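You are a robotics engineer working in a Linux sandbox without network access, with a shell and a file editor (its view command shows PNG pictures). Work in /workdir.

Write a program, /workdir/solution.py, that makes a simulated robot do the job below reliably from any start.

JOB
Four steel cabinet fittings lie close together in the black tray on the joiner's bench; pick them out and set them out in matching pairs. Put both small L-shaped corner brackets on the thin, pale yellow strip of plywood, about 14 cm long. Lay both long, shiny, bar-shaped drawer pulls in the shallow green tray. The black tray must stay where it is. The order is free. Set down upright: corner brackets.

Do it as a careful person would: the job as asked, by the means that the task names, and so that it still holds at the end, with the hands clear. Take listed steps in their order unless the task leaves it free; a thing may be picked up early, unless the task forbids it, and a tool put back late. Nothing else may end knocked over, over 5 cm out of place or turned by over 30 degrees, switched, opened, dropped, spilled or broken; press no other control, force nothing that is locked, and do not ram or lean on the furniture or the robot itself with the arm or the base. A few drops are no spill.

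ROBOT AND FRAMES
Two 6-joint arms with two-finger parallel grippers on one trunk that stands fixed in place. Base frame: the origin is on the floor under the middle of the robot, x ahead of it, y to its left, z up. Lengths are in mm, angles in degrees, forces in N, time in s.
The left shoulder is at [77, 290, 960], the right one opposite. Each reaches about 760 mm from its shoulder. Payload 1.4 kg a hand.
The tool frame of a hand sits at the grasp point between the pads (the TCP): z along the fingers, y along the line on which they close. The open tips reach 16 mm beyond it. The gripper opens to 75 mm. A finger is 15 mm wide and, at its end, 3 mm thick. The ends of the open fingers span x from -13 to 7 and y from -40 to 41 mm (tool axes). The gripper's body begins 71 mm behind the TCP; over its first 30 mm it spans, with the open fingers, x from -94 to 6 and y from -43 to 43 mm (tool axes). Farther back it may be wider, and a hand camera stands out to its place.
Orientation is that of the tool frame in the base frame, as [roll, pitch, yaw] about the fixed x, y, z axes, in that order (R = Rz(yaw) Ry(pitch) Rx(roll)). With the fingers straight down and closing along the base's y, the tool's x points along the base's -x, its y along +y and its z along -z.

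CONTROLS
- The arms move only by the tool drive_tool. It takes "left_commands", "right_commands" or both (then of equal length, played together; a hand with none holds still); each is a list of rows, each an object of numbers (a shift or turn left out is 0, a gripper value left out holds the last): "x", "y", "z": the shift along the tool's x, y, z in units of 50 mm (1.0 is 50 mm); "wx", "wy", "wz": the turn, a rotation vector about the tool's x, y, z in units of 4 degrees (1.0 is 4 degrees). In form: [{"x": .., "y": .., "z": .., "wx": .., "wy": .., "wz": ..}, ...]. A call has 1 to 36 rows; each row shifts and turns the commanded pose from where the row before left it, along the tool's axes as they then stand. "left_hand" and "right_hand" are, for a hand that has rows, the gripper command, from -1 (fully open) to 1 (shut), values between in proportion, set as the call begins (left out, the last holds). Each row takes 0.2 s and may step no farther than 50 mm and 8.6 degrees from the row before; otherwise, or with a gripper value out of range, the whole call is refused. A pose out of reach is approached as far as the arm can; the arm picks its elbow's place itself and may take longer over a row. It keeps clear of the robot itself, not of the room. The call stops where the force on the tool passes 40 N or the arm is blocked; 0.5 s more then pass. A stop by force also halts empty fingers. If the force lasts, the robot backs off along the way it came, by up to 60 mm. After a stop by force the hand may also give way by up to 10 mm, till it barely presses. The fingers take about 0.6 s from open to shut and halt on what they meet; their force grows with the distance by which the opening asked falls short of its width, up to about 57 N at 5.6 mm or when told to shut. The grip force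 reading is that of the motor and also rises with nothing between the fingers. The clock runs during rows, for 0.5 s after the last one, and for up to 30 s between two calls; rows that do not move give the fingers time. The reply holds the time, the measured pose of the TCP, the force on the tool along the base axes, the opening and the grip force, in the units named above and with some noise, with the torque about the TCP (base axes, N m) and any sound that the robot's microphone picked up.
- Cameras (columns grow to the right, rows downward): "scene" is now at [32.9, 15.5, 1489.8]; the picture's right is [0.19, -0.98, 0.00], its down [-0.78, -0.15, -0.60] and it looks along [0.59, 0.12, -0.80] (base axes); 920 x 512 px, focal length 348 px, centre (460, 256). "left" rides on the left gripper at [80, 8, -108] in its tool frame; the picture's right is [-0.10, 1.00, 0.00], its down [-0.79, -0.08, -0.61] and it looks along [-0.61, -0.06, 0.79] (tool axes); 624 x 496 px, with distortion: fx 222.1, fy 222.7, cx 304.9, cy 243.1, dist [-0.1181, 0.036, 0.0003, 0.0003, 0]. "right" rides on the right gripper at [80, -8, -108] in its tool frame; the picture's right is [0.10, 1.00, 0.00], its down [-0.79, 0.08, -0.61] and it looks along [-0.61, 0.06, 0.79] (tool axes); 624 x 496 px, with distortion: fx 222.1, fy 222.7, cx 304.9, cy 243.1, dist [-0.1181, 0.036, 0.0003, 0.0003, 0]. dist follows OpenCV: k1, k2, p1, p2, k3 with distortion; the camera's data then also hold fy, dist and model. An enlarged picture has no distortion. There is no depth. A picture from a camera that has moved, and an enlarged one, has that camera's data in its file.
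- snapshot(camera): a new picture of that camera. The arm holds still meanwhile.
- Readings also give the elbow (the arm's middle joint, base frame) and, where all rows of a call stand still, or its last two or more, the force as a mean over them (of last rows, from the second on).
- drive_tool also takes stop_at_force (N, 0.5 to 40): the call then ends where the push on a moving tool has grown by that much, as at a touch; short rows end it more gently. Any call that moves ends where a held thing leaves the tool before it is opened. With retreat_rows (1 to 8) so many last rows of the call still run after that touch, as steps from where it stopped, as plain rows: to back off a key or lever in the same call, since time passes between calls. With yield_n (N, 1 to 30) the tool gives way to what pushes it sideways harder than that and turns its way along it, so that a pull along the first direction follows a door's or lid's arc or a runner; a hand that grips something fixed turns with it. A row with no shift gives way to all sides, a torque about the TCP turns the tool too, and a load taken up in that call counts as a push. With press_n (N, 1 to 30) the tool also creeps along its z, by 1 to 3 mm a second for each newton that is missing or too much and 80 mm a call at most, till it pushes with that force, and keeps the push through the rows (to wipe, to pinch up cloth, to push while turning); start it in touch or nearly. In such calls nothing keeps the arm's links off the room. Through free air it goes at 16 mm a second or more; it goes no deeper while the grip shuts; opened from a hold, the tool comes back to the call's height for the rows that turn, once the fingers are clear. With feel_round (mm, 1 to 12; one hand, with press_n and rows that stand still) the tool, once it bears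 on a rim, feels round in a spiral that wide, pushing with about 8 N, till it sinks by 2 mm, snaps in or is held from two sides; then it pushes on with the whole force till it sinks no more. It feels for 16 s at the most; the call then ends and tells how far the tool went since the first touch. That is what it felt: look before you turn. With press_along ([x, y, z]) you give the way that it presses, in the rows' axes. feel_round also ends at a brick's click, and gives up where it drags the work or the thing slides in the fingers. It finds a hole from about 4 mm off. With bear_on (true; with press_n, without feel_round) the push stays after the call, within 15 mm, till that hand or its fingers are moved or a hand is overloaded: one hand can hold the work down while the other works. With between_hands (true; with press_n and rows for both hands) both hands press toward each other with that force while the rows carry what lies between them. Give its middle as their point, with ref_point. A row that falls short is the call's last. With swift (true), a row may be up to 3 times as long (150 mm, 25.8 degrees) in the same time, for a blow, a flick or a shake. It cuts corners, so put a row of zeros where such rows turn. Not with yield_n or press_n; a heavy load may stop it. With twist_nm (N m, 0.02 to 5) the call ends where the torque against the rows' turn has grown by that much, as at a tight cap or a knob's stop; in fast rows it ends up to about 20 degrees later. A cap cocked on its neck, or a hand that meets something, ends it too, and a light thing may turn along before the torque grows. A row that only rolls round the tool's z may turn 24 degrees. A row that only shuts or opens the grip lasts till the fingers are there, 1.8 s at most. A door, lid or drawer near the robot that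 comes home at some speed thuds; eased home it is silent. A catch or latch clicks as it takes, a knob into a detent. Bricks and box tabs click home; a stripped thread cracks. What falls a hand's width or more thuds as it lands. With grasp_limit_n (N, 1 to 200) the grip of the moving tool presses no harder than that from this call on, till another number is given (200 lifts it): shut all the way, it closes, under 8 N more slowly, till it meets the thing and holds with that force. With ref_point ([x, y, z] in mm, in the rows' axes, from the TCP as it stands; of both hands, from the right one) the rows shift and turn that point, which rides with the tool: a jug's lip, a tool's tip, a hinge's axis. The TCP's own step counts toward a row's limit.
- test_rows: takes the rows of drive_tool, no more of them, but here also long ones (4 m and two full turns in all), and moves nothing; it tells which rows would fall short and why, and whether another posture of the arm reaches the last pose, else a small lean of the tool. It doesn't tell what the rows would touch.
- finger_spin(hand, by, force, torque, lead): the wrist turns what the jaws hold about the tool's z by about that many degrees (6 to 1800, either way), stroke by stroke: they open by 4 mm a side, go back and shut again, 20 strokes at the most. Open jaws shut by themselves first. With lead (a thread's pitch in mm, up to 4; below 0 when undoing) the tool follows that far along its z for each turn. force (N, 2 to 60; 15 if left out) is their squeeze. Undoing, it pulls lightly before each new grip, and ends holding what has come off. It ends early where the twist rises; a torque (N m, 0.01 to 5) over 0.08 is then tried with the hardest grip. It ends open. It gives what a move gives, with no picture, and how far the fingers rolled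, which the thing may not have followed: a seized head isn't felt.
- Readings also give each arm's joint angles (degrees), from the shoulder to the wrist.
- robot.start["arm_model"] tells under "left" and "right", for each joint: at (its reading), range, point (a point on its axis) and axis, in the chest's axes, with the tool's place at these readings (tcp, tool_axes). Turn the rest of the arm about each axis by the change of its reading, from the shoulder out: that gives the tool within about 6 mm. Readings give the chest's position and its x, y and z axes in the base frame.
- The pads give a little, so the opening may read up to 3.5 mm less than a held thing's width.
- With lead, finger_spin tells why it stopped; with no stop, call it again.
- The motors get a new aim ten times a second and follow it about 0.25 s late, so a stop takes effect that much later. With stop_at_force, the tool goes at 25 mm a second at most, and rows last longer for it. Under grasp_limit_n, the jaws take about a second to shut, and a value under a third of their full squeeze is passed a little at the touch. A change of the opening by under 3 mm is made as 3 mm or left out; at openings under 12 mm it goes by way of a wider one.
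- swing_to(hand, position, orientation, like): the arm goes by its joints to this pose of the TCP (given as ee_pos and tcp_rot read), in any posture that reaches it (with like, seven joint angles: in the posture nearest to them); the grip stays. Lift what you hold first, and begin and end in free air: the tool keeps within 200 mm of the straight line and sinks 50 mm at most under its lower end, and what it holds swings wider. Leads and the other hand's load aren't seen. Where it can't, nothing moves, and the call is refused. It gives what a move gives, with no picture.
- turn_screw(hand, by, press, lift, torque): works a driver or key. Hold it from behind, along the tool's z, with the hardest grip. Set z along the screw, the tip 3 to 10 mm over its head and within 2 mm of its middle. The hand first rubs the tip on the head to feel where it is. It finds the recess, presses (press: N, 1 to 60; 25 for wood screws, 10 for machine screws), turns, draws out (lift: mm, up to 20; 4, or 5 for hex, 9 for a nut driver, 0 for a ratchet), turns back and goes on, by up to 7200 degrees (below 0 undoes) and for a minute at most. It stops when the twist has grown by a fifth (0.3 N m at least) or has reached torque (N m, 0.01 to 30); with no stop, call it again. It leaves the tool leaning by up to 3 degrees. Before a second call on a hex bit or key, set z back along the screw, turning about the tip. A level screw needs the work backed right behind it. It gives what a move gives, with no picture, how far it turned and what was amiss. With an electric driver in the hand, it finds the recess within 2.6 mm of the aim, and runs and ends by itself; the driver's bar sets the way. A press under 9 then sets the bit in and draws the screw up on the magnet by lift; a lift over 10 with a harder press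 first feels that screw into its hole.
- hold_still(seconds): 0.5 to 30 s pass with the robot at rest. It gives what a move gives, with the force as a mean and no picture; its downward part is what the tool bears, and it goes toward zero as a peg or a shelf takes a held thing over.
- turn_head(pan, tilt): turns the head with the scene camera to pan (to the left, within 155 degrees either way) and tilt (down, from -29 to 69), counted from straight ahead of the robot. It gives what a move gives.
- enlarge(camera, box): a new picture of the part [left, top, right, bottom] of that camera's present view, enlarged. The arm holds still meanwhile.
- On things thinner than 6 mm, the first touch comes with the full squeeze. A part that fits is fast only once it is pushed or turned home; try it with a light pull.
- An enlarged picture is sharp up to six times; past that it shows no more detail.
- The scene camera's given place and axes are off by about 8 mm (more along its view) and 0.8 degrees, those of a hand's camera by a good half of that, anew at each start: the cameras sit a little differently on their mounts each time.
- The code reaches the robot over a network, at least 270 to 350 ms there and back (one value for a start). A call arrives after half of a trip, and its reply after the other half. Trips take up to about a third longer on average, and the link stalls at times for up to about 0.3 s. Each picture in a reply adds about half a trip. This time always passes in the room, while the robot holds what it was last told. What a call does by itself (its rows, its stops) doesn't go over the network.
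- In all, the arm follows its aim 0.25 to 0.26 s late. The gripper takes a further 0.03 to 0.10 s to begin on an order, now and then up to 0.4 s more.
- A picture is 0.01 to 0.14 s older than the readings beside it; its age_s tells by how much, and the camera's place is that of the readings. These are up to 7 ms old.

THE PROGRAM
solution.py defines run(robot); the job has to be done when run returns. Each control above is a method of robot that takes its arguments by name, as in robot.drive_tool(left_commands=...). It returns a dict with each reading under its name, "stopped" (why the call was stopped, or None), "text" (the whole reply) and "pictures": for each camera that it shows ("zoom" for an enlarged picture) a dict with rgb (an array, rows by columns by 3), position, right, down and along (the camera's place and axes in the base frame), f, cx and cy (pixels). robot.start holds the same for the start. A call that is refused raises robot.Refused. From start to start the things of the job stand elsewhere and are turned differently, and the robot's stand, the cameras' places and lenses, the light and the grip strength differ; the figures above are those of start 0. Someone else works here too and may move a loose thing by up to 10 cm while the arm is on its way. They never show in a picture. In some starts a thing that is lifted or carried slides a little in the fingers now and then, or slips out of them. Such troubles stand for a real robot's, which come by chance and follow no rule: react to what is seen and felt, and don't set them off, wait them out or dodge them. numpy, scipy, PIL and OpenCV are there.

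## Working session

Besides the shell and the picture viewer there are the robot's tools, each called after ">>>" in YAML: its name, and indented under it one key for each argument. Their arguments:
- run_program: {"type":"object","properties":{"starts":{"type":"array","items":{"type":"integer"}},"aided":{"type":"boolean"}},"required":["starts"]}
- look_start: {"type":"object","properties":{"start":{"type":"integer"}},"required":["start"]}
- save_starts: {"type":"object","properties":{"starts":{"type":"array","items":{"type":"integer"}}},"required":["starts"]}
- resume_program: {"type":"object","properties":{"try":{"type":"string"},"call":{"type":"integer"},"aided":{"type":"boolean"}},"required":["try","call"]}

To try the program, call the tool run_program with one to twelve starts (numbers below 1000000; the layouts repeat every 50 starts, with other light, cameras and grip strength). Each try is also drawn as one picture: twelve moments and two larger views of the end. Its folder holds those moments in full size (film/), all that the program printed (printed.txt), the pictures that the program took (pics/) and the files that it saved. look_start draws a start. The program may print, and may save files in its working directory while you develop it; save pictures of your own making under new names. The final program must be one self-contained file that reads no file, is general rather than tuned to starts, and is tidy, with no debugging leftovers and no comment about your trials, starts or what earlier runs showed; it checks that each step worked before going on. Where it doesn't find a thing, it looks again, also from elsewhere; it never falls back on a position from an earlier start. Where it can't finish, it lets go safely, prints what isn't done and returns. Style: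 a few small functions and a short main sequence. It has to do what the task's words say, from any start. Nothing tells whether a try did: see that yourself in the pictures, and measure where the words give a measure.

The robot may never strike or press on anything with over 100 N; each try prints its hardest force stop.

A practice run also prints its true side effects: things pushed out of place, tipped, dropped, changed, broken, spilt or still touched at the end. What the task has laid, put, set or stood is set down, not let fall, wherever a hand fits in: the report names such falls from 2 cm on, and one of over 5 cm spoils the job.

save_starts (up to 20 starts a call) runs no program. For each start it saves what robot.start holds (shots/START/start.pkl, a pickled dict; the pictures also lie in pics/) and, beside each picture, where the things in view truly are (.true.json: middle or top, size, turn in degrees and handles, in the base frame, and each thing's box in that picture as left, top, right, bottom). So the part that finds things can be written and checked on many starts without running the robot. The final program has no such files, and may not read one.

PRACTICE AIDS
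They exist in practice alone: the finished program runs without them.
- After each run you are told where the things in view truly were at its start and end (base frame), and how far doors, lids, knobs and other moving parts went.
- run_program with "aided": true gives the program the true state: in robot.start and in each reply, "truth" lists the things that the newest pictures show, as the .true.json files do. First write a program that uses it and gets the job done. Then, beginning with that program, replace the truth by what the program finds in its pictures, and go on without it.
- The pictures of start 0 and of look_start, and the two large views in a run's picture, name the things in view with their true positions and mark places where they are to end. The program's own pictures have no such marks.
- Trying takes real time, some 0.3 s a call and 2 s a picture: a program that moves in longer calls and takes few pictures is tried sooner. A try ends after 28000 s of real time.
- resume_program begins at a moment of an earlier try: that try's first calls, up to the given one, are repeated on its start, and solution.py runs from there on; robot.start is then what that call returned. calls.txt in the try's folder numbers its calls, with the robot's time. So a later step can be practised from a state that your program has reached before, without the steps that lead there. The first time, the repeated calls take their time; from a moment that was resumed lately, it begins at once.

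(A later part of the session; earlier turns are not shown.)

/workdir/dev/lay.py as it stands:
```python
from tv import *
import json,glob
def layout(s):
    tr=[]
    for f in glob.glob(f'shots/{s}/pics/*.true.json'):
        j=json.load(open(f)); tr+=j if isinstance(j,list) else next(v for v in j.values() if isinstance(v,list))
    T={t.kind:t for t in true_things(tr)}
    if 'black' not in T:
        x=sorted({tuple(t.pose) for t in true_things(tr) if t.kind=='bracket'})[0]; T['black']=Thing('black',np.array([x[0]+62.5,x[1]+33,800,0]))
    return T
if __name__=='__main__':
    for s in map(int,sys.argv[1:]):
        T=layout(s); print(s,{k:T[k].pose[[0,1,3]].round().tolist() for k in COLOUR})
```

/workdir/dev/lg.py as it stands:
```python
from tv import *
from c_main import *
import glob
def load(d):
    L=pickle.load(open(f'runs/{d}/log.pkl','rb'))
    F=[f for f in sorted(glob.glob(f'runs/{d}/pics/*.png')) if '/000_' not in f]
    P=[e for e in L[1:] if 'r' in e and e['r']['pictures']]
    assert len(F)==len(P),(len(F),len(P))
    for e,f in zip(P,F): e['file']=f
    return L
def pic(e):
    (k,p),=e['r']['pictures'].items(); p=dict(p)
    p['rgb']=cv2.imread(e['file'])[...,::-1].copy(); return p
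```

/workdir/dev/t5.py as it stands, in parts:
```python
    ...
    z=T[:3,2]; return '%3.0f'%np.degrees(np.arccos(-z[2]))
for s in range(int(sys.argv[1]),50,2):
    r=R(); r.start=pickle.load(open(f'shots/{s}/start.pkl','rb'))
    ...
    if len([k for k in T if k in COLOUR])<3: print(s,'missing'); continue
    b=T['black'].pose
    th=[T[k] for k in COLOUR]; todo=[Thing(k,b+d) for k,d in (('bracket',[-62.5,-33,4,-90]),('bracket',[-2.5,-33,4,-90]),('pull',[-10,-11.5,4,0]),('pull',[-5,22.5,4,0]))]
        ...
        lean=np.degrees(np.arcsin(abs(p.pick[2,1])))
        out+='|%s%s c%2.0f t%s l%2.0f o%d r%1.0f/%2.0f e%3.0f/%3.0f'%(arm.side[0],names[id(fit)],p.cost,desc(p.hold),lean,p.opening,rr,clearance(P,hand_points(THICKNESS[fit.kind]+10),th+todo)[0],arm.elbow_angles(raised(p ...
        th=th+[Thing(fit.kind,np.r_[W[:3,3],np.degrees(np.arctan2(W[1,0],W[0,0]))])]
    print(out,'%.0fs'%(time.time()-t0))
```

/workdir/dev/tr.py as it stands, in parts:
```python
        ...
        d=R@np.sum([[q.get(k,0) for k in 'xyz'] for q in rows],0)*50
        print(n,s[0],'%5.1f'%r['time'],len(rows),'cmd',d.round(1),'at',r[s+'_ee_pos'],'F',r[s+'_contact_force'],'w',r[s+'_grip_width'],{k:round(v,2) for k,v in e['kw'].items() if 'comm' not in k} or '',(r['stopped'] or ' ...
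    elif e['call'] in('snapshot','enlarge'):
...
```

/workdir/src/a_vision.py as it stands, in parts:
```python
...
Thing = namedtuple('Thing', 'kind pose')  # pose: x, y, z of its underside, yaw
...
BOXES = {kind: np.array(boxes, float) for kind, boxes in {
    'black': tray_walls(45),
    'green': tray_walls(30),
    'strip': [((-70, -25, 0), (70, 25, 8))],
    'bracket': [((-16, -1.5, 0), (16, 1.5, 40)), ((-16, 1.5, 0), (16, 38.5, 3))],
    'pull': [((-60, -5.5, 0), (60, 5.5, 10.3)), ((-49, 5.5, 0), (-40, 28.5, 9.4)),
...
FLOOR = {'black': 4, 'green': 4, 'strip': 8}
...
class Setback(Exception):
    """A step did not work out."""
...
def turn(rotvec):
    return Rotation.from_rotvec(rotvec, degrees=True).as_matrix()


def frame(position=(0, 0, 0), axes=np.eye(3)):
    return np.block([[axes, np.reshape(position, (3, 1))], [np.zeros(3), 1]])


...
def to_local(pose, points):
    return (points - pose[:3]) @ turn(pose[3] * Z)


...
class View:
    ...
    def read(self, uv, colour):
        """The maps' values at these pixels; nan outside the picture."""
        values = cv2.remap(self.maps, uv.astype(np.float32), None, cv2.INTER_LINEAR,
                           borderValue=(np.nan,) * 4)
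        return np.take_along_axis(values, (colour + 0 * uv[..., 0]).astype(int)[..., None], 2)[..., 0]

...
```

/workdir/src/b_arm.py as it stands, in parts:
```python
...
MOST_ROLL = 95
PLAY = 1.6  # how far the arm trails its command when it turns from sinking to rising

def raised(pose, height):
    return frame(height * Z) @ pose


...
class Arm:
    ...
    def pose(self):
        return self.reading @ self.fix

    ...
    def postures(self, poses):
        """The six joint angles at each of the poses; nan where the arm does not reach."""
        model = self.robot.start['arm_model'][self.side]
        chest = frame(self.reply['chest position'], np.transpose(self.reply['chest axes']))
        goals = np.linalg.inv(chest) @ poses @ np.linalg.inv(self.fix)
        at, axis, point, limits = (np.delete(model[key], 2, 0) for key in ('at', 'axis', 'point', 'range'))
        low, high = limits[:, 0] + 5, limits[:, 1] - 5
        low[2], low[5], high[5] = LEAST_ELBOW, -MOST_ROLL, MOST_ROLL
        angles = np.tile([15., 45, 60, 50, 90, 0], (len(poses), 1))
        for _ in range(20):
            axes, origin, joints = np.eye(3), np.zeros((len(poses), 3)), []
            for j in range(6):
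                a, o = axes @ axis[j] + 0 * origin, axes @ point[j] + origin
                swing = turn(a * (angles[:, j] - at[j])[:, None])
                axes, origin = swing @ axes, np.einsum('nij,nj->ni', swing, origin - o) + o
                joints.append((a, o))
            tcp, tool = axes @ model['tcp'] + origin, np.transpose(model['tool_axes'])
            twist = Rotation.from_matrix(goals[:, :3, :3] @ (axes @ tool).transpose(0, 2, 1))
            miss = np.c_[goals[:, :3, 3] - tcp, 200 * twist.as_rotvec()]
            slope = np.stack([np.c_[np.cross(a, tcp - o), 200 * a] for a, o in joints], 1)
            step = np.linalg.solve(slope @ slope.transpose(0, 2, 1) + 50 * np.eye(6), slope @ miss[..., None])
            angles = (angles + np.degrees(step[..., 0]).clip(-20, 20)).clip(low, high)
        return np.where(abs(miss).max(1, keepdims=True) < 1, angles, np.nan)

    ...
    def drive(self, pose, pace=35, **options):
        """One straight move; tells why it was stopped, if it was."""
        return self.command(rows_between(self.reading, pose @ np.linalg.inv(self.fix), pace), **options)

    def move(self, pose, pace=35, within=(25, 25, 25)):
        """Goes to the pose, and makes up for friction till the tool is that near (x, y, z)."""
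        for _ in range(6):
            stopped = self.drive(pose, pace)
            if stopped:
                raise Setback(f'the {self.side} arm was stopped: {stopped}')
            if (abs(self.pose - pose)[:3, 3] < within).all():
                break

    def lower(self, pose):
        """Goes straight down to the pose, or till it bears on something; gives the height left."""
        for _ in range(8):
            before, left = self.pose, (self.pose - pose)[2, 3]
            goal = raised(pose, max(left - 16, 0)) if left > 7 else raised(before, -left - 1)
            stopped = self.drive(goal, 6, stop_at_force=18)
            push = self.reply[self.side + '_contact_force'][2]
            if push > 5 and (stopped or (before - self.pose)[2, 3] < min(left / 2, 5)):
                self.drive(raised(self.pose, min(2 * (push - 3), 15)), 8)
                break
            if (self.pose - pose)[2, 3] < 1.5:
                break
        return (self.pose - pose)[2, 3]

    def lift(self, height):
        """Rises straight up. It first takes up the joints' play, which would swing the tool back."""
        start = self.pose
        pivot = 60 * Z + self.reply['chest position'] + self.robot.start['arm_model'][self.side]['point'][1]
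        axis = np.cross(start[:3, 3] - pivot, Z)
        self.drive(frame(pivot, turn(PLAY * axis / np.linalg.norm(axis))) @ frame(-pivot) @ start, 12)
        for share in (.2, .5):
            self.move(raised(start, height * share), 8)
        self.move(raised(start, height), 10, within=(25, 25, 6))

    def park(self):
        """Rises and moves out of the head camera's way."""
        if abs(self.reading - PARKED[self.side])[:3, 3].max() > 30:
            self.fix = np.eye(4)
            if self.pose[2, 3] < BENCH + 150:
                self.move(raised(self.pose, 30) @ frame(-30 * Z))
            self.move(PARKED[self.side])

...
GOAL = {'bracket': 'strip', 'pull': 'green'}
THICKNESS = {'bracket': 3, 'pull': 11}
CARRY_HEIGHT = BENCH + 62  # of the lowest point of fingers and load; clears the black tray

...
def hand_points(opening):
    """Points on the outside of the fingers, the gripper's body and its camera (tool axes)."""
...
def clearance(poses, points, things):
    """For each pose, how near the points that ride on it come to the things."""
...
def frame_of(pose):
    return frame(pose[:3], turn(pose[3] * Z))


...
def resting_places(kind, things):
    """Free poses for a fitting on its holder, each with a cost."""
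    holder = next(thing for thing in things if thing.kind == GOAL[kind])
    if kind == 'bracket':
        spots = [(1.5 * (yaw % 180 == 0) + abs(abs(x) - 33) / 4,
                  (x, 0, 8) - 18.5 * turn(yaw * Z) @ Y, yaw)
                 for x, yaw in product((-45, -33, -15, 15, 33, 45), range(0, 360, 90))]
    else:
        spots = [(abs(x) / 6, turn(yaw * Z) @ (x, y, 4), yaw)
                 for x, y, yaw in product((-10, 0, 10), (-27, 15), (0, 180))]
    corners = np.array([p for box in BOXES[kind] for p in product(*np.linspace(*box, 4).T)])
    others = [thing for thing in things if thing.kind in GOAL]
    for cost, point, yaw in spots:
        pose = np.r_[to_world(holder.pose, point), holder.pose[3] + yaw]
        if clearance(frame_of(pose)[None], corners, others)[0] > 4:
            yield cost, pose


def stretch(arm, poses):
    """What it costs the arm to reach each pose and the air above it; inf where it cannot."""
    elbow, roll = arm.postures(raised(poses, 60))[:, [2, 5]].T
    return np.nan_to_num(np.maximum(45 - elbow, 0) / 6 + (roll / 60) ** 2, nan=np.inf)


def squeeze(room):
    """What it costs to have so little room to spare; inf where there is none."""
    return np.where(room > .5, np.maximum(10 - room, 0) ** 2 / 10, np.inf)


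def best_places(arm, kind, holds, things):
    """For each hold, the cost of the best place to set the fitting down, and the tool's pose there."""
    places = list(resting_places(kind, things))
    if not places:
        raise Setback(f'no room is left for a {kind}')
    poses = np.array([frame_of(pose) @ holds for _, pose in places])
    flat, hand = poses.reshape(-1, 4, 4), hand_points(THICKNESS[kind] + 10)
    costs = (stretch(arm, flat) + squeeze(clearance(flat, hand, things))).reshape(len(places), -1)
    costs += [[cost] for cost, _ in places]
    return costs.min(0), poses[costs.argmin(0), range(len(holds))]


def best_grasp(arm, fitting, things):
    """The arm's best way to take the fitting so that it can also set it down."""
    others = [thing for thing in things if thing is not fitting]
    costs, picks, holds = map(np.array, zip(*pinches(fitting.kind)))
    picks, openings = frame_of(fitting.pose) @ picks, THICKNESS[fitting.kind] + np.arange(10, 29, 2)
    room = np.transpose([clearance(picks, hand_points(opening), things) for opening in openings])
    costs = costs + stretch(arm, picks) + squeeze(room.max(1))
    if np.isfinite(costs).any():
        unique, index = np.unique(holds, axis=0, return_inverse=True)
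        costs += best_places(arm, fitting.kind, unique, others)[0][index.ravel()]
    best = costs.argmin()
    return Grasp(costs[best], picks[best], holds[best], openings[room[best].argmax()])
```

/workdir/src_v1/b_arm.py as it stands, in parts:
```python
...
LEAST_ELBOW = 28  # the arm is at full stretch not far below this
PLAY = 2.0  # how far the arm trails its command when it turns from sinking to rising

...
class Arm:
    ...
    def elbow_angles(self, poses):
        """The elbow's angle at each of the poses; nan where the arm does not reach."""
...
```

View /workdir/dev/m.png

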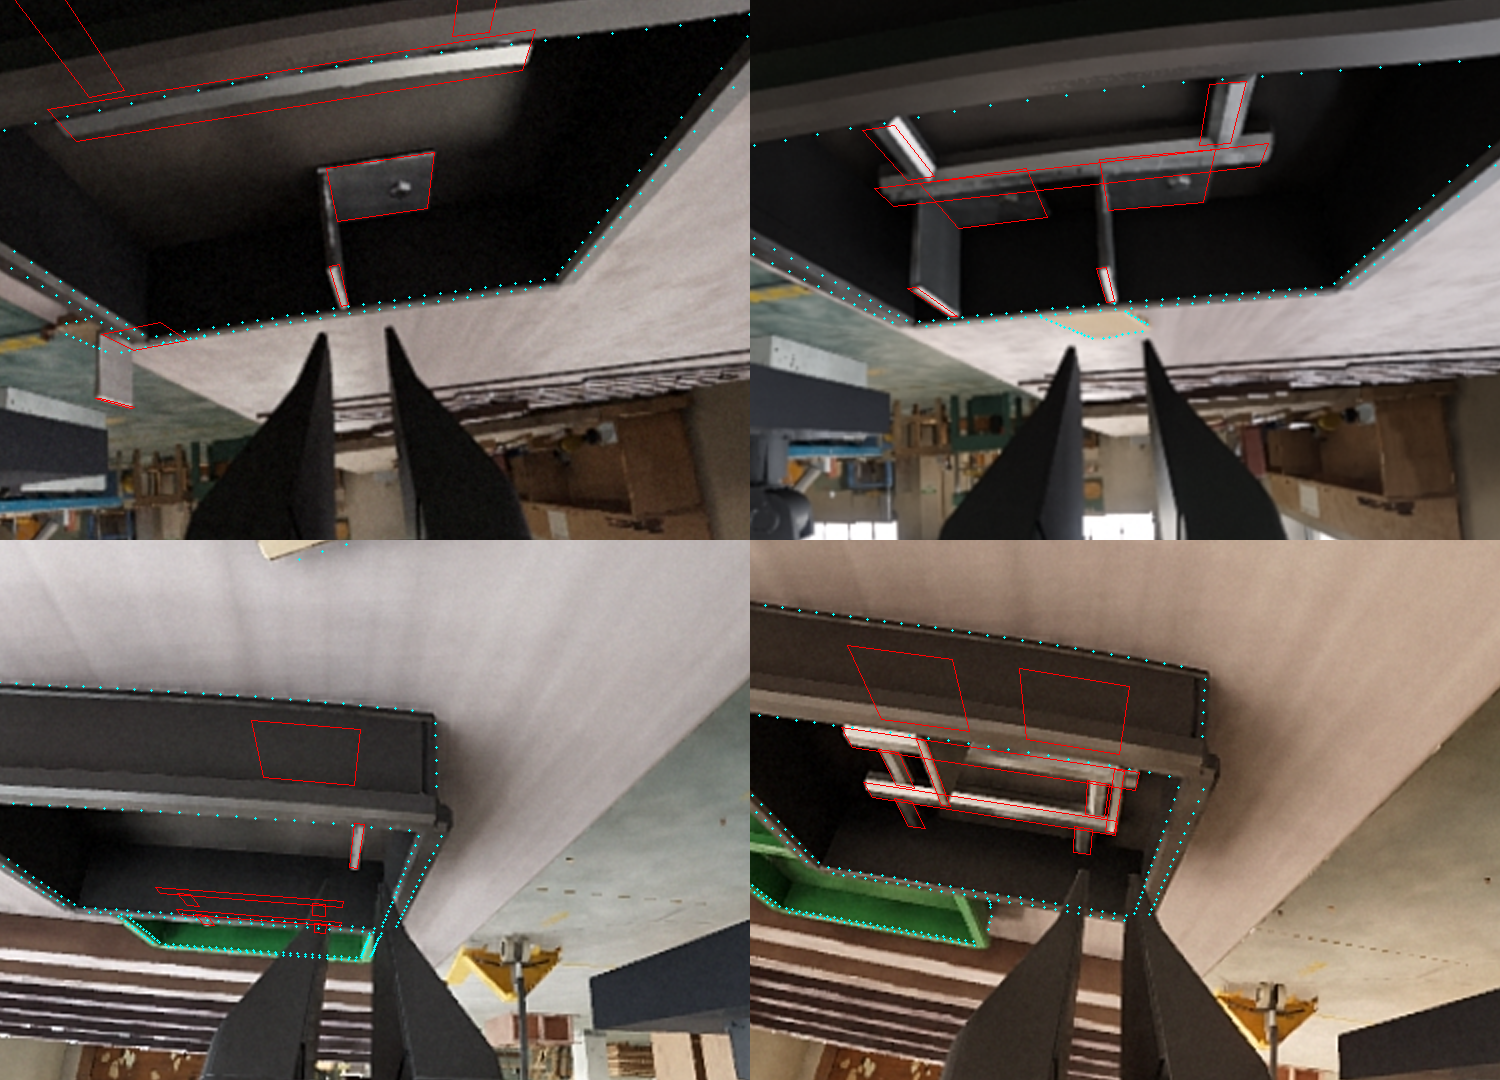

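```bash
cd /workdir && cat > dev/t15.py <<'EOF'
from lg import *
for d in sorted(glob.glob('runs/'+sys.argv[1])):
    L=load(d[5:]); o=[]
    for i,e in enumerate(L):
        if e['call']=='note' and e['tag'] in('shut','opened'):
            s=e['side']; a=L[i-1]['r']; b=L[i+1]['r']
            if s+'_ee_pos' in b: o.append('%s%s F%.0f>%.0f'%(e['tag'][0],np.subtract(b[s+'_ee_pos'],a[s+'_ee_pos']).round(0).astype(int).tolist(),a[s+'_contact_force'][2],b[s+'_contact_force'][2]))
    print(d[9:],' '.join(o).replace(', ',','))
EOF
python3 dev/t15.py '010*'; python3 dev/tr.py 010_start0 27 42
```

```text
start0 s[0,0,2] F3>-2 o[6,-1,6] F2>-1 s[0,0,2] F2>-2 o[0,0,2] F3>-1 s[-1,1,2] F1>-2 o[4,-1,3] F1>-2 s[2,1,5] F1>-1 o[2,0,1] F2>0
start17 s[0,0,2] F2>-1 o[2,0,1] F2>-2 s[2,-1,6] F0>-4 o[3,-3,10] F2>-1 s[0,0,3] F2>-0 o[1,0,2] F2>-2 s[2,1,9] F2>-2 o[2,0,5] F1>-2
start26 s[0,-1,2] F3>-2 o[2,-1,3] F1>-3 s[0,0,1] F2>-3 o[0,1,1] F-1>-1 s[2,-1,4] F2>-1 o[4,-1,4] F1>-2
start29 s[2,1,4] F-1>-3 o[1,1,1] F1>-2 s[1,2,2] F3>-2 o[1,0,2] F1>-2 s[0,0,2] F2>-2 o[0,-1,1] F2>-2 s[0,-2,3] F2>-1 o[2,-1,4] F2>-1
start3 s[2,1,5] F1>-1 o[2,1,4] F0>-2 s[0,0,2] F3>-2 o[0,1,2] F1>-2 s[1,0,4] F1>-1 o[0,1,-1] F2>-1 s[0,0,2] F2>-2 o[2,-1,3] F1>-1
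start36 s[0,0,2] F0>-2 o[2,1,3] F1>-3 s[0,0,1] F2>-1 o[2,-1,3] F-0>-3 s[0,1,1] F2>-2 o[4,1,6] F2>-2 s[0,0,1] F4>-2 o[0,0,4] F1>-0
start5 s[1,0,3] F2>-0 o[2,0,2] F1>-3 s[0,0,1] F2>-2 o[3,0,4] F1>-2 s[1,0,4] F0>-1 o[5,0,14] F-2>-1
start8 s[0,0,2] F2>-1 o[3,0,5] F1>-1 s[1,0,2] F1>-2 o[1,0,2] F2>-1 s[0,0,3] F3>-2 o[0,0,1] F1>-2 s[0,1,3] F2>-2 o[2,1,4] F1>-2
27 /032_left.png 
   look [0.2 1.8 0.4] [-0.2  0.3  0.1] [0.63 0.71 0.78 0.98 0.79 0.93 0.93]
28 l  43.5 2 cmd [-2.6 -3.1 -7.7] at [579.0, 63.1, 865.5] F [-2.2, 1.1, -1.4] w 21.3    
29 l  44.9 3 cmd [ 1.2 -2.9 10.6] at [580.8, 60.8, 871.8] F [4.2, -1.3, -0.8] w 21.3    
30 l  46.6 4 cmd [ -0.5  -0.7 -16.1] at [580.9, 60.7, 857.4] F [7.3, -2.6, 0.5] w 21.3 {'stop_at_force': 18}   
31 l  48.2 4 cmd [ -0.4  -0.6 -16. ] at [581.8, 59.2, 846.8] F [-2.3, 2.1, -1.0] w 21.3 {'stop_at_force': 18}   
32 l  49.8 4 cmd [ -1.4   0.9 -15.9] at [581.3, 59.1, 835.9] F [2.6, -2.3, 0.9] w 21.3 {'stop_at_force': 18}   
33 l  51.2 3 cmd [-1.   1.1 -9.3] at [581.3, 59.0, 834.6] F [-1.0, 0.9, 1.3] w 21.3 {'stop_at_force': 18}   
34 l  52.6 3 cmd [-1.1  1.2 -8. ] at [580.8, 59.7, 826.6] F [5.2, -2.7, 1.3] w 21.3 {'stop_at_force': 18}   
    down [ 0.5 -0.5 -0. ]
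35 l  54.6 5 cmd [0. 0. 0.] at [581.6, 59.0, 827.0] F [5.5, -2.5, 3.0] w 10.0 {'left_hand': 1.0}   
    shut [ 1.3 -1.2  0.5]
36 l  56.0 3 cmd [ 6.  -2.7 19.4] at [581.3, 59.3, 829.0] F [9.6, -5.7, -1.6] w 10.0    
37 l  57.4 3 cmd [ 0.4 -0.3  9.6] at [579.8, 59.8, 831.5] F [-0.7, 1.1, -2.7] w 10.0    
38 l  59.2 5 cmd [ 1.8 -0.8 24.5] at [581.9, 59.6, 854.4] F [0.0, 0.9, -2.4] w 10.0    
39 l  61.0 5 cmd [-0.6 -0.5 30.6] at [582.8, 58.7, 887.4] F [2.4, -0.5, -2.2] w 10.0    
    lifted [ 2.6 -1.5 60.9]
40 /048_left.png 
41 l  63.5 6 cmd [  0.9 122.9   2.3] at [582.5, 180.8, 891.1] F [1.5, -0.5, -1.8] w 10.0    
42 /051_left.png 
   look [-2.  -2.8 -0.8] [-0.8  0.1 -0. ] [0.76 0.64 0.   0.44 0.81 0.88]
```

```bash
cd /workdir && python3 - <<'EOF'
s=open('src/b_arm.py').read()
a=s.index("    def move(self"); b=s.index("    def park(self")
s=s[:a]+'''    def move(self, pose, pace=35, within=(25, 25, 25)):
        """Goes to the pose, and makes up for friction till the tool is that near (x, y, z)."""
        for _ in range(6):
            stopped = self.drive(pose, pace)
            if stopped:
                raise Setback(f'the {self.side} arm was stopped: {stopped}')
            miss = abs(self.pose - pose)[:3]
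            if (miss[:, 3] < within).all():
                break
        if (miss[:, 3] - within).max() > 6 or miss[:, :3].max() > .2:
            raise Setback(f'the {self.side} arm did not get where it was sent')

    def take_up(self, angle):
        """Raises the command about the shoulder, within the joints' play: the tool hardly moves."""
        pivot = 60 * Z + self.reply['chest position'] + self.robot.start['arm_model'][self.side]['point'][1]
        axis = np.cross(self.pose[:3, 3] - pivot, Z)
        self.drive(frame(pivot, turn(angle * axis / np.linalg.norm(axis))) @ frame(-pivot) @ self.pose, 12)

    def lower(self, pose):
        """Goes straight down to the pose, or till it bears on something; gives the height left."""
        for _ in range(8):
            before, left = self.pose, (self.pose - pose)[2, 3]
            goal = raised(pose, max(left - 16, 0)) if left > 7 else raised(before, -left - 1)
            stopped = self.drive(goal, 6, stop_at_force=18)
            push = self.reply[self.side + '_contact_force'][2]
            if push > 5 and (stopped or (before - self.pose)[2, 3] < min(left / 2, 5)):
                self.drive(raised(self.pose, min(2 * (push - 3), 15)), 8)
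                break
            if (self.pose - pose)[2, 3] < 1.5:
                break
        self.take_up(PLAY * .4)
        return (self.pose - pose)[2, 3]

    def lift(self, height):
        """Rises straight up, in small steps at first."""
        start = self.pose
        self.take_up(PLAY * .6)
        for share in (.15, .4):
            self.move(raised(start, height * share), 8)
        self.move(raised(start, height), 10, within=(25, 25, 6))

'''+s[b:]
s=s.replace("PLAY = 1.6 ","PLAY = 2.0 ")
s=s.replace('''def best_places(arm, kind, holds, things):
    """For each hold, the cost of the best place to set the fitting down, and the tool's pose there."""''','''def best_places(arm, kind, holds, things, chosen=None):
    """For each hold, the cost of the best place to set the fitting down, and the tool's pose there."""''')
s=s.replace('''    costs += [[cost] for cost, _ in places]
''','''    costs += [[cost] for cost, _ in places]
    if chosen is not None:
        costs += 5 * (abs(poses - chosen).max((2, 3)) > .1)
''')
open('src/b_arm.py','w').write(s)
s=open('dev/t5.py').read()
s=s.replace("arm.elbow_angles(raised(p.pick[None],60))[0],arm.elbow_angles(raised(P,60))[0]","arm.postures(raised(p.pick[None],60))[0,2],arm.postures(raised(P,60))[0,2]")
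s=s.replace("    b=T['black'].pose","    T={k:Thing(k,t.pose+[float(sys.argv[2]),0,0,0]) for k,t in T.items()}\n    b=T['black'].pose")
s=s.replace("    print(out,","    if 'STUCK' in out or len(sys.argv)>3: print(out,")
open('dev/t5.py','w').write(s)
EOF
(python3 dev/t5.py 0 20 > /tmp/a0 & python3 dev/t5.py 1 20 > /tmp/a1; wait); cat /tmp/a0 /tmp/a1
```

```text
26 560  40|lp2 c 3 t 26 l 0 o21 r5/17 e 48/ 54|rnb c 9 t 45 l 0 o15 r5/43 e 63/ 39|lp1 c 5 t 30 l 0 o29 r8/ 5 e 60/ 67 STUCK 13s
```

```bash
cd /workdir && python3 - <<'EOF'
s=open('src/b_arm.py').read()
s=s.replace('"""The six joint angles at each of the poses; nan where the arm does not reach."""','"""The six joint angles for each of the poses, and by how much they fall short of it."""')
s=s.replace("np.where(abs(miss).max(1, keepdims=True) < 1, angles, np.nan)","angles, np.linalg.norm(miss, axis=1)")
s=s.replace('''    elbow, roll = arm.postures(raised(poses, 60))[:, [2, 5]].T
    return np.nan_to_num(np.maximum(45 - elbow, 0) / 6 + (roll / 60) ** 2, nan=np.inf)''','''    angles, short = arm.postures(raised(poses, 60))
    cost = np.maximum(45 - angles[:, 2], 0) / 6 + (angles[:, 5] / 60) ** 2 + short
    return np.where(short < 20, cost, np.inf)''')
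s=s.replace("product((-45, -33, -15, 15, 33, 45), range(0, 360, 90))","product((-46, -33, -16, 0, 16, 33, 46), range(0, 360, 90))")
open('src/b_arm.py','w').write(s)
s=open('dev/t5.py').read()
s=s.replace("arm.postures(raised(p.pick[None],60))[0,2],arm.postures(raised(P,60))[0,2]","arm.postures(raised(p.pick[None],60))[0][0,2],arm.postures(raised(P,60))[0][0,2]")
s=s.replace("        th=th+[","        out+=' s%.0f/%.0f'%(arm.postures(raised(p.pick[None],60))[1][0],arm.postures(raised(P,60))[1][0])\n        th=th+[")
open('dev/t5.py','w').write(s)
EOF
(python3 dev/t5.py 0 10 v > /tmp/a0 & python3 dev/t5.py 1 10 v > /tmp/a1; wait); cat /tmp/a0 /tmp/a1 | sort -n | sed 's/ s0\/0//g' | awk -F'|' '{print}' | cut -c1-200
```

```text
 0 600  40|lp2 c 5 t 34 l 0 o21 r4/16 e 48/ 70|rnb c 9 t 45 l 0 o15 r5/45 e 39/ 94|lp1 c 6 t 34 l 0 o29 r9/ 5 e 50/ 72|rfb c11 t 30 l24 o25 r7/29 e 43/ 51 14s
 1 550 -10|lp2 c 5 t 30 l 0 o21 r4/16 e 48/ 76|rnb c 5 t 25 l 0 o15 r5/81 e 54/ 69|lp1 c 6 t 30 l 0 o29 r8/ 5 e 45/ 75|rfb c 6 t 30 l 8 o25 r8/35 e 45/ 77 13s
 2 550  40|lp2 c 3 t 26 l 0 o21 r5/17 e 54/ 87|rnb c 4 t 30 l 0 o13 r5/30 e 48/ 90|lp1 c 5 t 30 l 0 o29 r8/ 5 e 64/ 95|lfb c 6 t 45 l 4 o27 r9/34 e 49/ 55 14s
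 3 550  40|lp2 c 3 t 26 l 0 o21 r5/17 e 54/ 90|lfb c 5 t 45 l 4 o27 r9/40 e 49/ 87|lp1 c 3 t 26 l 0 o29 r9/ 6 e 45/ 84|lnb c 5 t 35 l 0 o13 r5/26 e 60/ 45 13s
 4 500  90|lp2 c 3 t 22 l 0 o21 r5/17 e 78/ 89|rnb c 4 t 25 l 0 o15 r5/74 e 49/100|lfb c 5 t 40 l 0 o21 r9/43 e 68/ 71|lp1 c 2 t 26 l 0 o31 r9/ 6 e 80/ 93 12s
 5 550  40|lp2 c 3 t 26 l 0 o21 r5/17 e 54/ 86|rnb c 5 t 30 l 0 o13 r5/75 e 48/ 88|lp1 c 5 t 30 l 0 o29 r8/ 5 e 64/ 93|rfb c 8 t 25 l16 o29 r9/29 e 44/ 99 13s
 6 550  90|lp2 c 3 t 22 l 0 o21 r5/17 e 57/ 85|lfb c 5 t 45 l 0 o25 r9/40 e 46/ 69|lp1 c 2 t 26 l 0 o29 r9/ 6 e 61/ 90|rnb c 6 t 40 l 0 o13 r5/17 e 50/ 97 13s
 7 550  40|lp2 c 3 t 26 l 0 o21 r5/17 e 54/ 75|rnb c 5 t 30 l 0 o13 r5/75 e 48/ 67|lp1 c 5 t 30 l 0 o29 r8/ 5 e 64/ 83|rfb c 8 t 30 l12 o25 r8/50 e 41/ 47 13s
 8 550  90|lp2 c 3 t 22 l 0 o21 r5/17 e 57/ 71|lfb c 5 t 45 l 0 o25 r9/16 e 46/ 50|lp1 c 2 t 26 l 0 o29 r9/ 6 e 61/ 76|rnb c 6 t 40 l 0 o13 r5/51 e 50/ 90 12s
 9 550  40|lp2 c 3 t 26 l 0 o21 r5/17 e 54/ 75|rnb c 4 t 30 l 0 o13 r5/75 e 48/ 72|lp1 c 5 t 30 l 0 o29 r8/ 5 e 64/ 84|rfb c 7 t 30 l12 o25 r8/49 e 41/ 59 12s
10 500  40|lp2 c 3 t 22 l 0 o21 r5/17 e 68/ 65|rfb c 4 t 25 l 4 o21 r7/87 e 43/ 91|lp1 c 3 t 26 l 0 o29 r9/ 6 e 68/ 69|rnb c 4 t 25 l 0 o15 r5/26 e 65/ 71 12s
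11 600  40|lp2 c 5 t 34 l 0 o21 r4/16 e 48/ 70|rnb c 9 t 45 l 0 o15 r5/45 e 39/110|lp1 c 6 t 34 l 0 o29 r9/ 5 e 50/ 72|rfb c11 t 30 l24 o25 r7/29 e 43/ 80 12s
12 500  40|rfb c 3 t 25 l 4 o21 r7/87 e 43/ 75|lp1 c 1 t 26 l 0 o29 r9/17 e 68/ 92|rnb c 4 t 25 l 0 o15 r5/26 e 65/ 64|lp2 c 5 t 22 l 0 o21 r5/ 6 e 68/ 81 9s
13 500 -10|rfb c 2 t 25 l 0 o21 r8/87 e 48/113|lp1 c 1 t 26 l 0 o29 r9/17 e 52/ 85|rnb c 4 t 25 l 0 o15 r5/38 e 76/108|lp2 c 5 t 22 l 0 o21 r5/ 6 e 53/ 70 9s
14 550  40|lp2 c 3 t 26 l 0 o21 r5/17 e 54/ 75|rnb c 4 t 30 l 0 o13 r5/75 e 49/ 82|lp1 c 5 t 30 l 0 o29 r8/ 5 e 64/ 84|rfb c 7 t 25 l16 o29 r9/26 e 44/ 47 13s
15 550 -10|rnb c 4 t 25 l 0 o15 r5/87 e 54/ 82|lp1 c 3 t 30 l 0 o29 r8/16 e 45/ 82|rfb c 5 t 30 l 8 o25 r8/49 e 45/ 83|lp2 c 7 t 30 l 0 o21 r4/ 5 e 47/ 69 11s
16 550  40|lp2 c 3 t 26 l 0 o21 r5/17 e 54/ 75|rnb c 4 t 30 l 0 o13 r5/54 e 48/ 91|lp1 c 5 t 30 l 0 o29 r8/ 5 e 64/ 83|rfb c 7 t 25 l16 o29 r9/26 e 44/ 68 13s
17 600  90|lp2 c 4 t 30 l 0 o21 r4/16 e 51/ 66|lfb c 9 t 45 l12 o31 r9/40 e 44/ 43|lp1 c 3 t 30 l 0 o29 r8/ 5 e 44/ 62|rnb c11 t 45 l 4 o13 r4/18 e 34/ 57 13s
18 550  40|lp2 c 3 t 26 l 0 o21 r5/17 e 54/ 75|rnb c 4 t 30 l 0 o13 r5/74 e 48/ 74|lp1 c 5 t 30 l 0 o29 r8/ 5 e 64/ 84|rfb c 7 t 30 l12 o25 r8/26 e 41/ 56 13s
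19 500  90|lfb c 3 t 40 l 0 o21 r9/52 e 69/100|lp1 c 0 t 26 l 0 o29 r9/17 e 80/ 96|lnb c 4 t 30 l 0 o13 r4/26 e 83/ 80|lp2 c 5 t 22 l 0 o21 r5/ 6 e 78/ 87 10s
20 500  90|lp2 c 3 t 22 l 0 o21 r5/17 e 78/ 90|rnb c 4 t 25 l 0 o15 r5/87 e 49/ 63|lfb c 4 t 45 l 0 o25 r9/14 e 73/ 40|lp1 c 2 t 26 l 0 o31 r9/ 6 e 80/ 93 11s
21 600  40|lp2 c 5 t 34 l 0 o21 r4/16 e 48/ 70|rnb c 9 t 45 l 0 o15 r5/45 e 39/ 96|lp1 c 6 t 34 l 0 o29 r9/ 5 e 50/ 72|rfb c11 t 30 l24 o25 r7/29 e 43/ 62 12s
22 500  40|lfb c 3 t 40 l 0 o21 r9/15 e 61/ 59|lp1 c 1 t 26 l 0 o29 r9/17 e 68/ 92|rnb c 5 t 25 l 0 o15 r5/26 e 65/ 67|lp2 c 5 t 22 l 0 o21 r5/ 6 e 68/ 81 10s
23 550  90|lp2 c 3 t 22 l 0 o21 r5/17 e 57/ 71|rnb c 6 t 40 l 0 o13 r5/52 e 50/ 90|lp1 c 5 t 30 l 0 o29 r8/ 5 e 76/ 89|lfb c 5 t 45 l 0 o25 r9/14 e 46/ 47 12s
24 550  40|lp2 c 3 t 26 l 0 o21 r5/17 e 54/ 75|rnb c 5 t 30 l 0 o13 r5/55 e 48/ 47|lp1 c 5 t 30 l 0 o29 r8/ 5 e 64/ 83|rfb c 8 t 30 l12 o25 r8/35 e 41/ 51 12s
25 550  40|lp2 c 3 t 26 l 0 o21 r5/17 e 54/ 75|rnb c 4 t 30 l 0 o13 r5/75 e 48/ 70|lp1 c 5 t 30 l 0 o29 r8/ 5 e 64/ 83|rfb c 8 t 35 l12 o23 r8/35 e 49/ 51 12s
26 550  40|lp2 c 3 t 26 l 0 o21 r5/17 e 54/ 59|rnb c 8 t 45 l 0 o15 r5/43 e 68/ 47|lp1 c 5 t 30 l 0 o29 r8/ 5 e 64/ 71 STUCK 13s
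27 500 -10|rfb c 3 t 25 l 0 o21 r8/87 e 48/ 91|lp1 c 1 t 26 l 0 o29 r9/17 e 52/ 84|rnb c 5 t 25 l 0 o15 r5/34 e 76/109|lp2 c 5 t 22 l 0 o21 r5/ 6 e 53/ 70 10s
28 500  40|lp2 c 3 t 22 l 0 o21 r5/17 e 68/ 86|rfb c 4 t 25 l 4 o21 r7/87 e 43/ 91|lp1 c 3 t 26 l 0 o29 r9/ 6 e 69/ 87|rnb c 5 t 25 l 0 o15 r5/26 e 65/ 67 13s
29 550  40|lp2 c 3 t 26 l 0 o21 r5/17 e 54/ 67|rnb c 4 t 30 l 0 o13 r5/75 e 48/116|lp1 c 5 t 30 l 0 o29 r8/ 5 e 64/ 79|rfb c 7 t 25 l16 o29 r9/26 e 44/ 97 13s
30 500  40|lp2 c 3 t 22 l 0 o21 r5/17 e 68/ 80|rfb c 5 t 25 l 4 o21 r7/87 e 43/ 76|lp1 c 3 t 26 l 0 o29 r9/ 6 e 68/ 83|rnb c 5 t 25 l 0 o15 r5/34 e 65/ 97 14s
31 600  90|lp2 c 4 t 30 l 0 o21 r4/16 e 51/ 66|lnb c 6 t 35 l 0 o13 r5/64 e 39/ 55|lp1 c 5 t 30 l 0 o29 r8/ 5 e 55/ 71|lfb c 7 t 45 l12 o31 r9/40 e 44/ 69 13s
32 550 -10|rnb c 4 t 25 l 0 o15 r5/81 e 54/106|lp1 c 3 t 30 l 0 o29 r8/16 e 45/ 82|rfb c 5 t 30 l 8 o25 r8/26 e 45/106|lp2 c 7 t 30 l 0 o21 r4/ 5 e 47/ 68 10s
33 550  90|lp2 c 3 t 22 l 0 o21 r5/17 e 57/ 71|rnb c 8 t 40 l 0 o13 r5/52 e 50/ 48|lp1 c 5 t 30 l 0 o29 r8/ 5 e 76/ 89|rfb c10 t 30 l20 o27 r8/33 e 44/ 55 13s
34 600  90|lp2 c 4 t 30 l 0 o21 r4/16 e 51/ 66|lnb c 7 t 35 l 0 o13 r5/32 e 39/ 62|lp1 c 5 t 30 l 0 o29 r8/ 5 e 55/ 71|lfb c 8 t 45 l12 o31 r9/38 e 44/ 70 13s
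35 500  40|rfb c 3 t 25 l 4 o21 r7/87 e 43/ 88|lp1 c 1 t 26 l 0 o29 r9/17 e 68/ 92|rnb c 4 t 25 l 0 o15 r5/26 e 65/ 83|lp2 c 5 t 22 l 0 o21 r5/ 6 e 68/ 81 10s
36 600 -10|rnb c 8 t 30 l 4 o13 r4/75 e 41/ 63|lp1 c 5 t 46 l 0 o27 r7/13 e 57/ 38|rfb c10 t 25 l20 o31 r8/29 e 39/ 78|lp2 c20 t 46 l 0 o21 r1/ 3 e 69/ 33 9s
37 500 -10|rfb c 2 t 25 l 0 o21 r8/60 e 49/112|lp1 c 1 t 26 l 0 o29 r9/17 e 51/ 86|rnb c 4 t 25 l 0 o15 r5/34 e 76/ 98|lp2 c 5 t 22 l 0 o21 r5/ 6 e 53/ 73 10s
38 550 -10|rnb c 4 t 25 l 0 o15 r5/56 e 54/105|lp1 c 3 t 30 l 0 o29 r8/16 e 45/ 98|rfb c 5 t 30 l 8 o25 r8/49 e 45/104|lp2 c 7 t 30 l 0 o21 r4/ 5 e 47/ 88 10s
39 500  90|lfb c 3 t 40 l 0 o21 r9/31 e 69/115|lp1 c 0 t 26 l 0 o29 r9/17 e 80/117|rnb c 4 t 25 l 0 o15 r5/15 e 49/ 84|lp2 c 5 t 22 l 0 o21 r5/ 6 e 78/110 10s
40 550  90|lp2 c 3 t 22 l 0 o21 r5/17 e 57/ 47|lfb c 5 t 45 l 0 o25 r9/ 8 e 46/ 55|lp1 c 2 t 26 l 0 o29 r9/ 6 e 61/ 57|rnb c 7 t 40 l 0 o13 r5/26 e 50/ 87 13s
41 550  40|lp2 c 4 t 26 l 0 o21 r5/17 e 54/ 43|rnb c 4 t 30 l 0 o13 r5/62 e 48/ 51|lp1 c 5 t 30 l 0 o29 r8/ 5 e 64/ 58|rfb c10 t 40 l 8 o19 r6/30 e 46/ 52 13s
42 550 -10|rnb c 4 t 25 l 0 o15 r5/28 e 54/ 61|lp1 c 3 t 30 l 0 o29 r8/16 e 45/ 82|rfb c 5 t 30 l 8 o25 r8/26 e 45/ 65|lp2 c 7 t 30 l 0 o21 r4/ 5 e 47/ 68 11s
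43 600  40|lp2 c 5 t 34 l 0 o21 r4/16 e 48/ 70|lnb c 8 t 45 l 0 o13 r4/40 e 45/ 36|lp1 c 6 t 34 l 0 o29 r9/ 5 e 50/ 72|rfb c12 t 30 l24 o25 r7/55 e 43/ 79 13s
44 500  90|lp2 c 3 t 22 l 0 o21 r5/17 e 78/ 77|rnb c 3 t 25 l 0 o15 r5/87 e 49/ 94|rfb c 5 t 30 l 8 o25 r8/26 e 43/ 93|lp1 c 2 t 26 l 0 o31 r9/ 6 e 80/ 81 13s
45 600  90|lp2 c 4 t 30 l 0 o21 r4/16 e 51/ 86|lnb c 7 t 35 l 0 o13 r5/64 e 39/ 53|lp1 c 5 t 30 l 0 o29 r8/ 5 e 55/ 88|lfb c 8 t 45 l12 o31 r9/22 e 44/ 45 12s
46 550  40|lp2 c 3 t 26 l 0 o21 r5/17 e 54/ 68|rnb c 5 t 30 l 0 o13 r5/75 e 48/ 96|lp1 c 5 t 30 l 0 o29 r8/ 5 e 64/ 76|rfb c 8 t 25 l16 o29 r9/26 e 44/ 70 14s
47 600  90|lnb c 6 t 40 l 0 o13 r5/52 e 46/ 68|lp1 c 3 t 34 l 0 o29 r9/16 e 64/ 51|lfb c 7 t 45 l12 o29 r9/40 e 44/ 58|lp2 c10 t 34 l 0 o21 r4/ 5 e 69/ 44 9s
48 550  40|lp2 c 3 t 26 l 0 o21 r5/17 e 54/ 71|rnb c 4 t 30 l 0 o13 r5/49 e 49/ 89|lp1 c 5 t 30 l 0 o29 r8/ 5 e 64/ 79|rfb c 6 t 25 l16 o29 r9/26 e 44/ 77 13s
49 550  40|lp2 c 3 t 26 l 0 o21 r5/17 e 54/ 75|rnb c 5 t 30 l 0 o13 r5/75 e 48/ 42|lp1 c 5 t 30 l 0 o29 r8/ 5 e 64/ 83|rfb c14 t 45 l 8 o15 r4/29 e 54/ 32 13s
```

```bash
cd /workdir && python3 dev/lay.py 26 36 49 41 43 47 20 40; python3 - <<'EOF'
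import sys; sys.path[:0]=['dev','src']
from lay import *
for s in range(50):
    T=layout(s)
    if 'strip' in T: print(s,(T['strip'].pose-T['black'].pose)[[0,1]].round().astype(int).tolist(),int(T['strip'].pose[0]),int(T['strip'].pose[3]),'g',(T['green'].pose-T['black'].pose)[[0,1,3]].round().astype(int).tolist(),end=' | ')
EOF
```

```text
26 {'black': [540.0, 40.0, 0.0], 'green': [576.0, 176.0, 179.0], 'strip': [616.0, -86.0, 168.0]}
36 {'black': [590.0, -10.0, 0.0], 'green': [696.0, 119.0, 178.0], 'strip': [547.0, -231.0, 178.0]}
49 {'black': [540.0, 40.0, 0.0], 'green': [540.0, 170.0, 0.0], 'strip': [609.0, -134.0, 154.0]}
41 {'black': [540.0, 40.0, 0.0], 'green': [603.0, 181.0, -178.0], 'strip': [568.0, -116.0, -110.0]}
43 {'black': [590.0, 40.0, 0.0], 'green': [590.0, 170.0, 0.0], 'strip': [498.0, -185.0, -158.0]}
47 {'black': [590.0, 90.0, 0.0], 'green': [655.0, 226.0, -177.0], 'strip': [487.0, -65.0, 78.0]}
20 {'black': [490.0, 90.0, 0.0], 'green': [490.0, 220.0, 0.0], 'strip': [526.0, -136.0, 61.0]}
40 {'black': [540.0, 90.0, 0.0], 'green': [585.0, 224.0, -6.0], 'strip': [467.0, -123.0, 166.0]}
0 [-20, -226] 570 133 g [0, 130, 0] | 1 [-20, -233] 520 -151 g [0, 130, 0] | 2 [-52, -142] 488 -48 g [-30, 142, -2] | 3 [-94, -123] 446 -176 g [-41, 133, -177] | 4 [-77, -162] 413 159 g [4, 148, 0] | 5 [-57, -250] 483 12 g [-27, 141, -179] | 6 [-37, -231] 503 126 g [-36, 135, 174] | 7 [6, -190] 546 -3 g [0, 130, 0] | 8 [-31, -173] 509 112 g [0, 130, 0] | 9 [21, -239] 561 -94 g [0, 130, 0] | 10 [-2, -205] 488 -22 g [55, 138, -2] | 11 [-69, -246] 521 121 g [0, 130, 0] | 12 [9, -146] 499 -84 g [0, 130, 0] | 13 [-99, -158] 391 102 g [8, 136, 1] | 14 [-18, -184] 522 -17 g [0, 130, 0] | 15 [-31, -190] 509 -89 g [0, 130, 0] | 16 [-44, -160] 496 142 g [0, 130, 0] | 17 [-8, -197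] 582 -29 g [0, 130, 0] | 18 [15, -185] 555 136 g [0, 130, 0] | 19 [-124, -169] 366 -150 g [0, 130, 0] | 20 [36, -226] 526 61 g [0, 130, 0] | 21 [-25, -231] 565 116 g [0, 130, 0] | 22 [-23, -153] 467 174 g [0, 130, 0] | 23 [-14, -194] 526 95 g [0, 130, 0] | 24 [17, -197] 557 -138 g [0, 130, 0] | 25 [-1, -182] 539 -111 g [0, 130, 0] | 26 [76, -126] 616 168 g [36, 136, 179] | 27 [-41, -208] 449 -173 g [7, 127, 178] | 28 [-7, -235] 483 -5 g [0, 130, 0] | 29 [-118, -217] 422 -33 g [20, 133, 174] | 30 [5, -243] 495 28 g [19, 138, -2] | 31 [-98, -164] 492 -118 g [0, 130, 0] | 32 [-100, -196] 440 121 g [0, 130, 0] | 33 [49, -191] 589 48 g [0, 130, 0] | 34 [-105, -117] 485 167 g [0, 130, 0] | 35 [4, -221] 494 -63 g [0, 130, 0] | 36 [-43, -221] 547 178 g [106, 129, 178] | 37 [-150, -87] 340 79 g [0, 130, 0] | 38 [-145, -98] 395 105 g [-45, 142, 177] | 39 [-131, -65] 359 -97 g [-78, 139, 1] | 40 [-73, -213] 467 166 g [45, 134, -6] | 41 [28, -156] 568 -110 g [63, 141, -178] | 42 [14, -147] 554 116 g [0, 130, 0] | 43 [-92, -225] 498 -158 g [0, 130, 0] | 44 [-22, -237] 468 -51 g [37, 135, 0] | 45 [-111, -211] 479 103 g [-47, 143, 4] | 46 [-73, -195] 467 -4 g [18, 136, -175] | 47 [-103, -155] 487 78 g [65, 136, -177] | 48 [-48, -168] 492 116 g [9, 129, 2] | 49 [69, -174] 609 154 g [0, 130, 0] | 
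```

```bash
cd /workdir && python3 - <<'EOF'
s=open('src/b_arm.py').read()
a=s.index("def best_places("); b=s.index("def best_grasp(")
s=s[:a]+'''def best_places(arm, kind, holds, things, chosen=None):
    """For each hold, the cost of the best place to set the fitting down, and the tool's pose there.

    For a little more reach the tool may tilt farther, so that the fitting lands on one end.
    """
    rise = BOXES[kind][0, 1, 0] * np.sin(np.radians(ROCK[kind]))
    rocked = np.array([frame(rise * Z, turn(-ROCK[kind] * hold[:3, 1])) @ hold for hold in holds])
    options = [(cost + extra, frame_of(pose) @ tools) for cost, pose in resting_places(kind, things)
               for extra, tools in ((0, holds), (3, rocked))]
    if not options:
        raise Setback(f'no room is left for a {kind}')
    costs, poses = map(np.array, zip(*options))
    flat, hand = poses.reshape(-1, 4, 4), hand_points(THICKNESS[kind] + 10)
    costs = costs[:, None] + (stretch(arm, flat) + squeeze(clearance(flat, hand, things))).reshape(len(costs), -1)
    if chosen is not None:
        costs += 5 * (abs(poses - chosen).max((2, 3)) > .1)
    return costs.min(0), poses[costs.argmin(0), range(len(holds))]


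'''+s[b:]
s=s.replace("CARRY_HEIGHT = ","ROCK = {'bracket': 14, 'pull': 7}\nCARRY_HEIGHT = ")
open('src/b_arm.py','w').write(s)
s=open('dev/t5.py').read()
s=s.replace("for s in range(int(sys.argv[1]),50,2):","for s in (range(int(sys.argv[1]),50,2) if ',' not in sys.argv[1] else map(int,sys.argv[1].split(','))):")
s=s.replace("        th=th+[Thing(fit.kind,np.r_[W[:3,3],","        out+=' @%d,%d,%d k%d'%(*to_local(T[GOAL[fit.kind]].pose,W[:3,3]+18.5*W[:3,1]*(fit.kind=='bracket'))[:2].round(),round(np.degrees(np.arctan2(W[1,0],W[0,0]))-T[GOAL[fit.kind]].pose[3])%360,W[2,2]<.999)\n        th=th+[Thing(fit.kind,np.r_[W[:2,3],800+FLOOR[GOAL[fit.kind]],")
open('dev/t5.py','w').write(s)
EOF
(python3 dev/t5.py 26,36,49,43 10 v > /tmp/a0 & python3 dev/t5.py 26,36,49,43 25 v > /tmp/a1; wait); cat /tmp/a0 /tmp/a1 | sed 's/ s0\/0//g'
```

```text
26 550  40|lp2 c 3 t 26 l 0 o21 r5/17 e 54/ 59 @0,-15,180 k0|rnb c 8 t 30 l 0 o13 r5/46 e 48/ 49 @33,0,90 k1|lp1 c 5 t 30 l 0 o29 r8/ 5 e 64/ 71 @0,27,180 k0|rfb c14 t 40 l 8 o19 r6/ 6 e 46/ 49 @-33,0,0 k1 16s
36 600 -10|rnb c 8 t 30 l 4 o13 r4/75 e 41/ 63 @-33,0,0 k0|lp1 c 5 t 46 l 0 o27 r7/13 e 57/ 38 @0,-15,180 k0|rfb c10 t 25 l20 o31 r8/29 e 39/ 78 @33,0,0 k0|lp2 c18 t 42 l 0 o21 r1/ 5 e 58/ 36 @0,27,180 k1 13s
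49 550  40|lp2 c 3 t 26 l 0 o21 r5/17 e 54/ 75 @0,15,0 k0|rnb c 5 t 30 l 0 o13 r5/75 e 48/ 42 @33,0,90 k0|lp1 c 5 t 30 l 0 o29 r8/ 5 e 64/ 83 @0,-27,0 k0|rfb c11 t 35 l12 o23 r8/33 e 49/ 45 @-33,0,90 k1 17s
43 600  40|lp2 c 5 t 34 l 0 o21 r4/16 e 48/ 70 @0,15,0 k0|lnb c 8 t 45 l 0 o13 r4/40 e 45/ 36 @33,0,90 k0|lp1 c 6 t 34 l 0 o29 r9/ 5 e 50/ 72 @0,-27,0 k0|lfb c11 t 45 l16 o31 r9/ 9 e 46/ 60 @-33,0,90 k1 16s
26 565  40|lp2 c 3 t 26 l 0 o21 r5/17 e 45/ 51 @0,-15,180 k0|rnb c 9 t 35 l 0 o13 r5/35 e 46/ 46 @33,0,90 k1|lp1 c 5 t 30 l 0 o29 r8/ 5 e 57/ 65 @0,27,180 k0|rfb c17 t 40 l12 o19 r6/ 6 e 47/ 38 @-33,0,0 k1 16s
36 615 -10|rnb c10 t 30 l 8 o13 r3/75 e 43/ 55 @-33,0,0 k0|lp1 c 8 t 46 l 0 o27 r7/13 e 49/ 33 @10,-15,180 k0|rfb c12 t 25 l24 o29 r7/29 e 42/ 72 @33,0,0 k0|lp2 c20 t 42 l 0 o21 r1/ 4 e 55/ 40 @10,27,180 k1 13s
49 565  40|lp2 c 3 t 26 l 0 o21 r5/17 e 45/ 69 @0,15,0 k0|rnb c 6 t 35 l 0 o13 r5/64 e 47/ 42 @33,0,90 k0|lp1 c 5 t 30 l 0 o29 r8/ 5 e 57/ 78 @0,-27,0 k0|rfb c13 t 40 l12 o19 r6/27 e 47/ 46 @-33,0,90 k1 16s
43 615  40|lp2 c 6 t 34 l 0 o21 r4/16 e 44/ 68 @0,15,0 k0|lfb c12 t 45 l20 o31 r9/ 9 e 47/ 69 @33,0,90 k1|lp1 c 6 t 38 l 0 o27 r7/ 4 e 41/ 67 @0,-27,0 k0|rnb c12 t 45 l 4 o13 r4/39 e 39/ 99 @-33,0,0 k0 17s
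```

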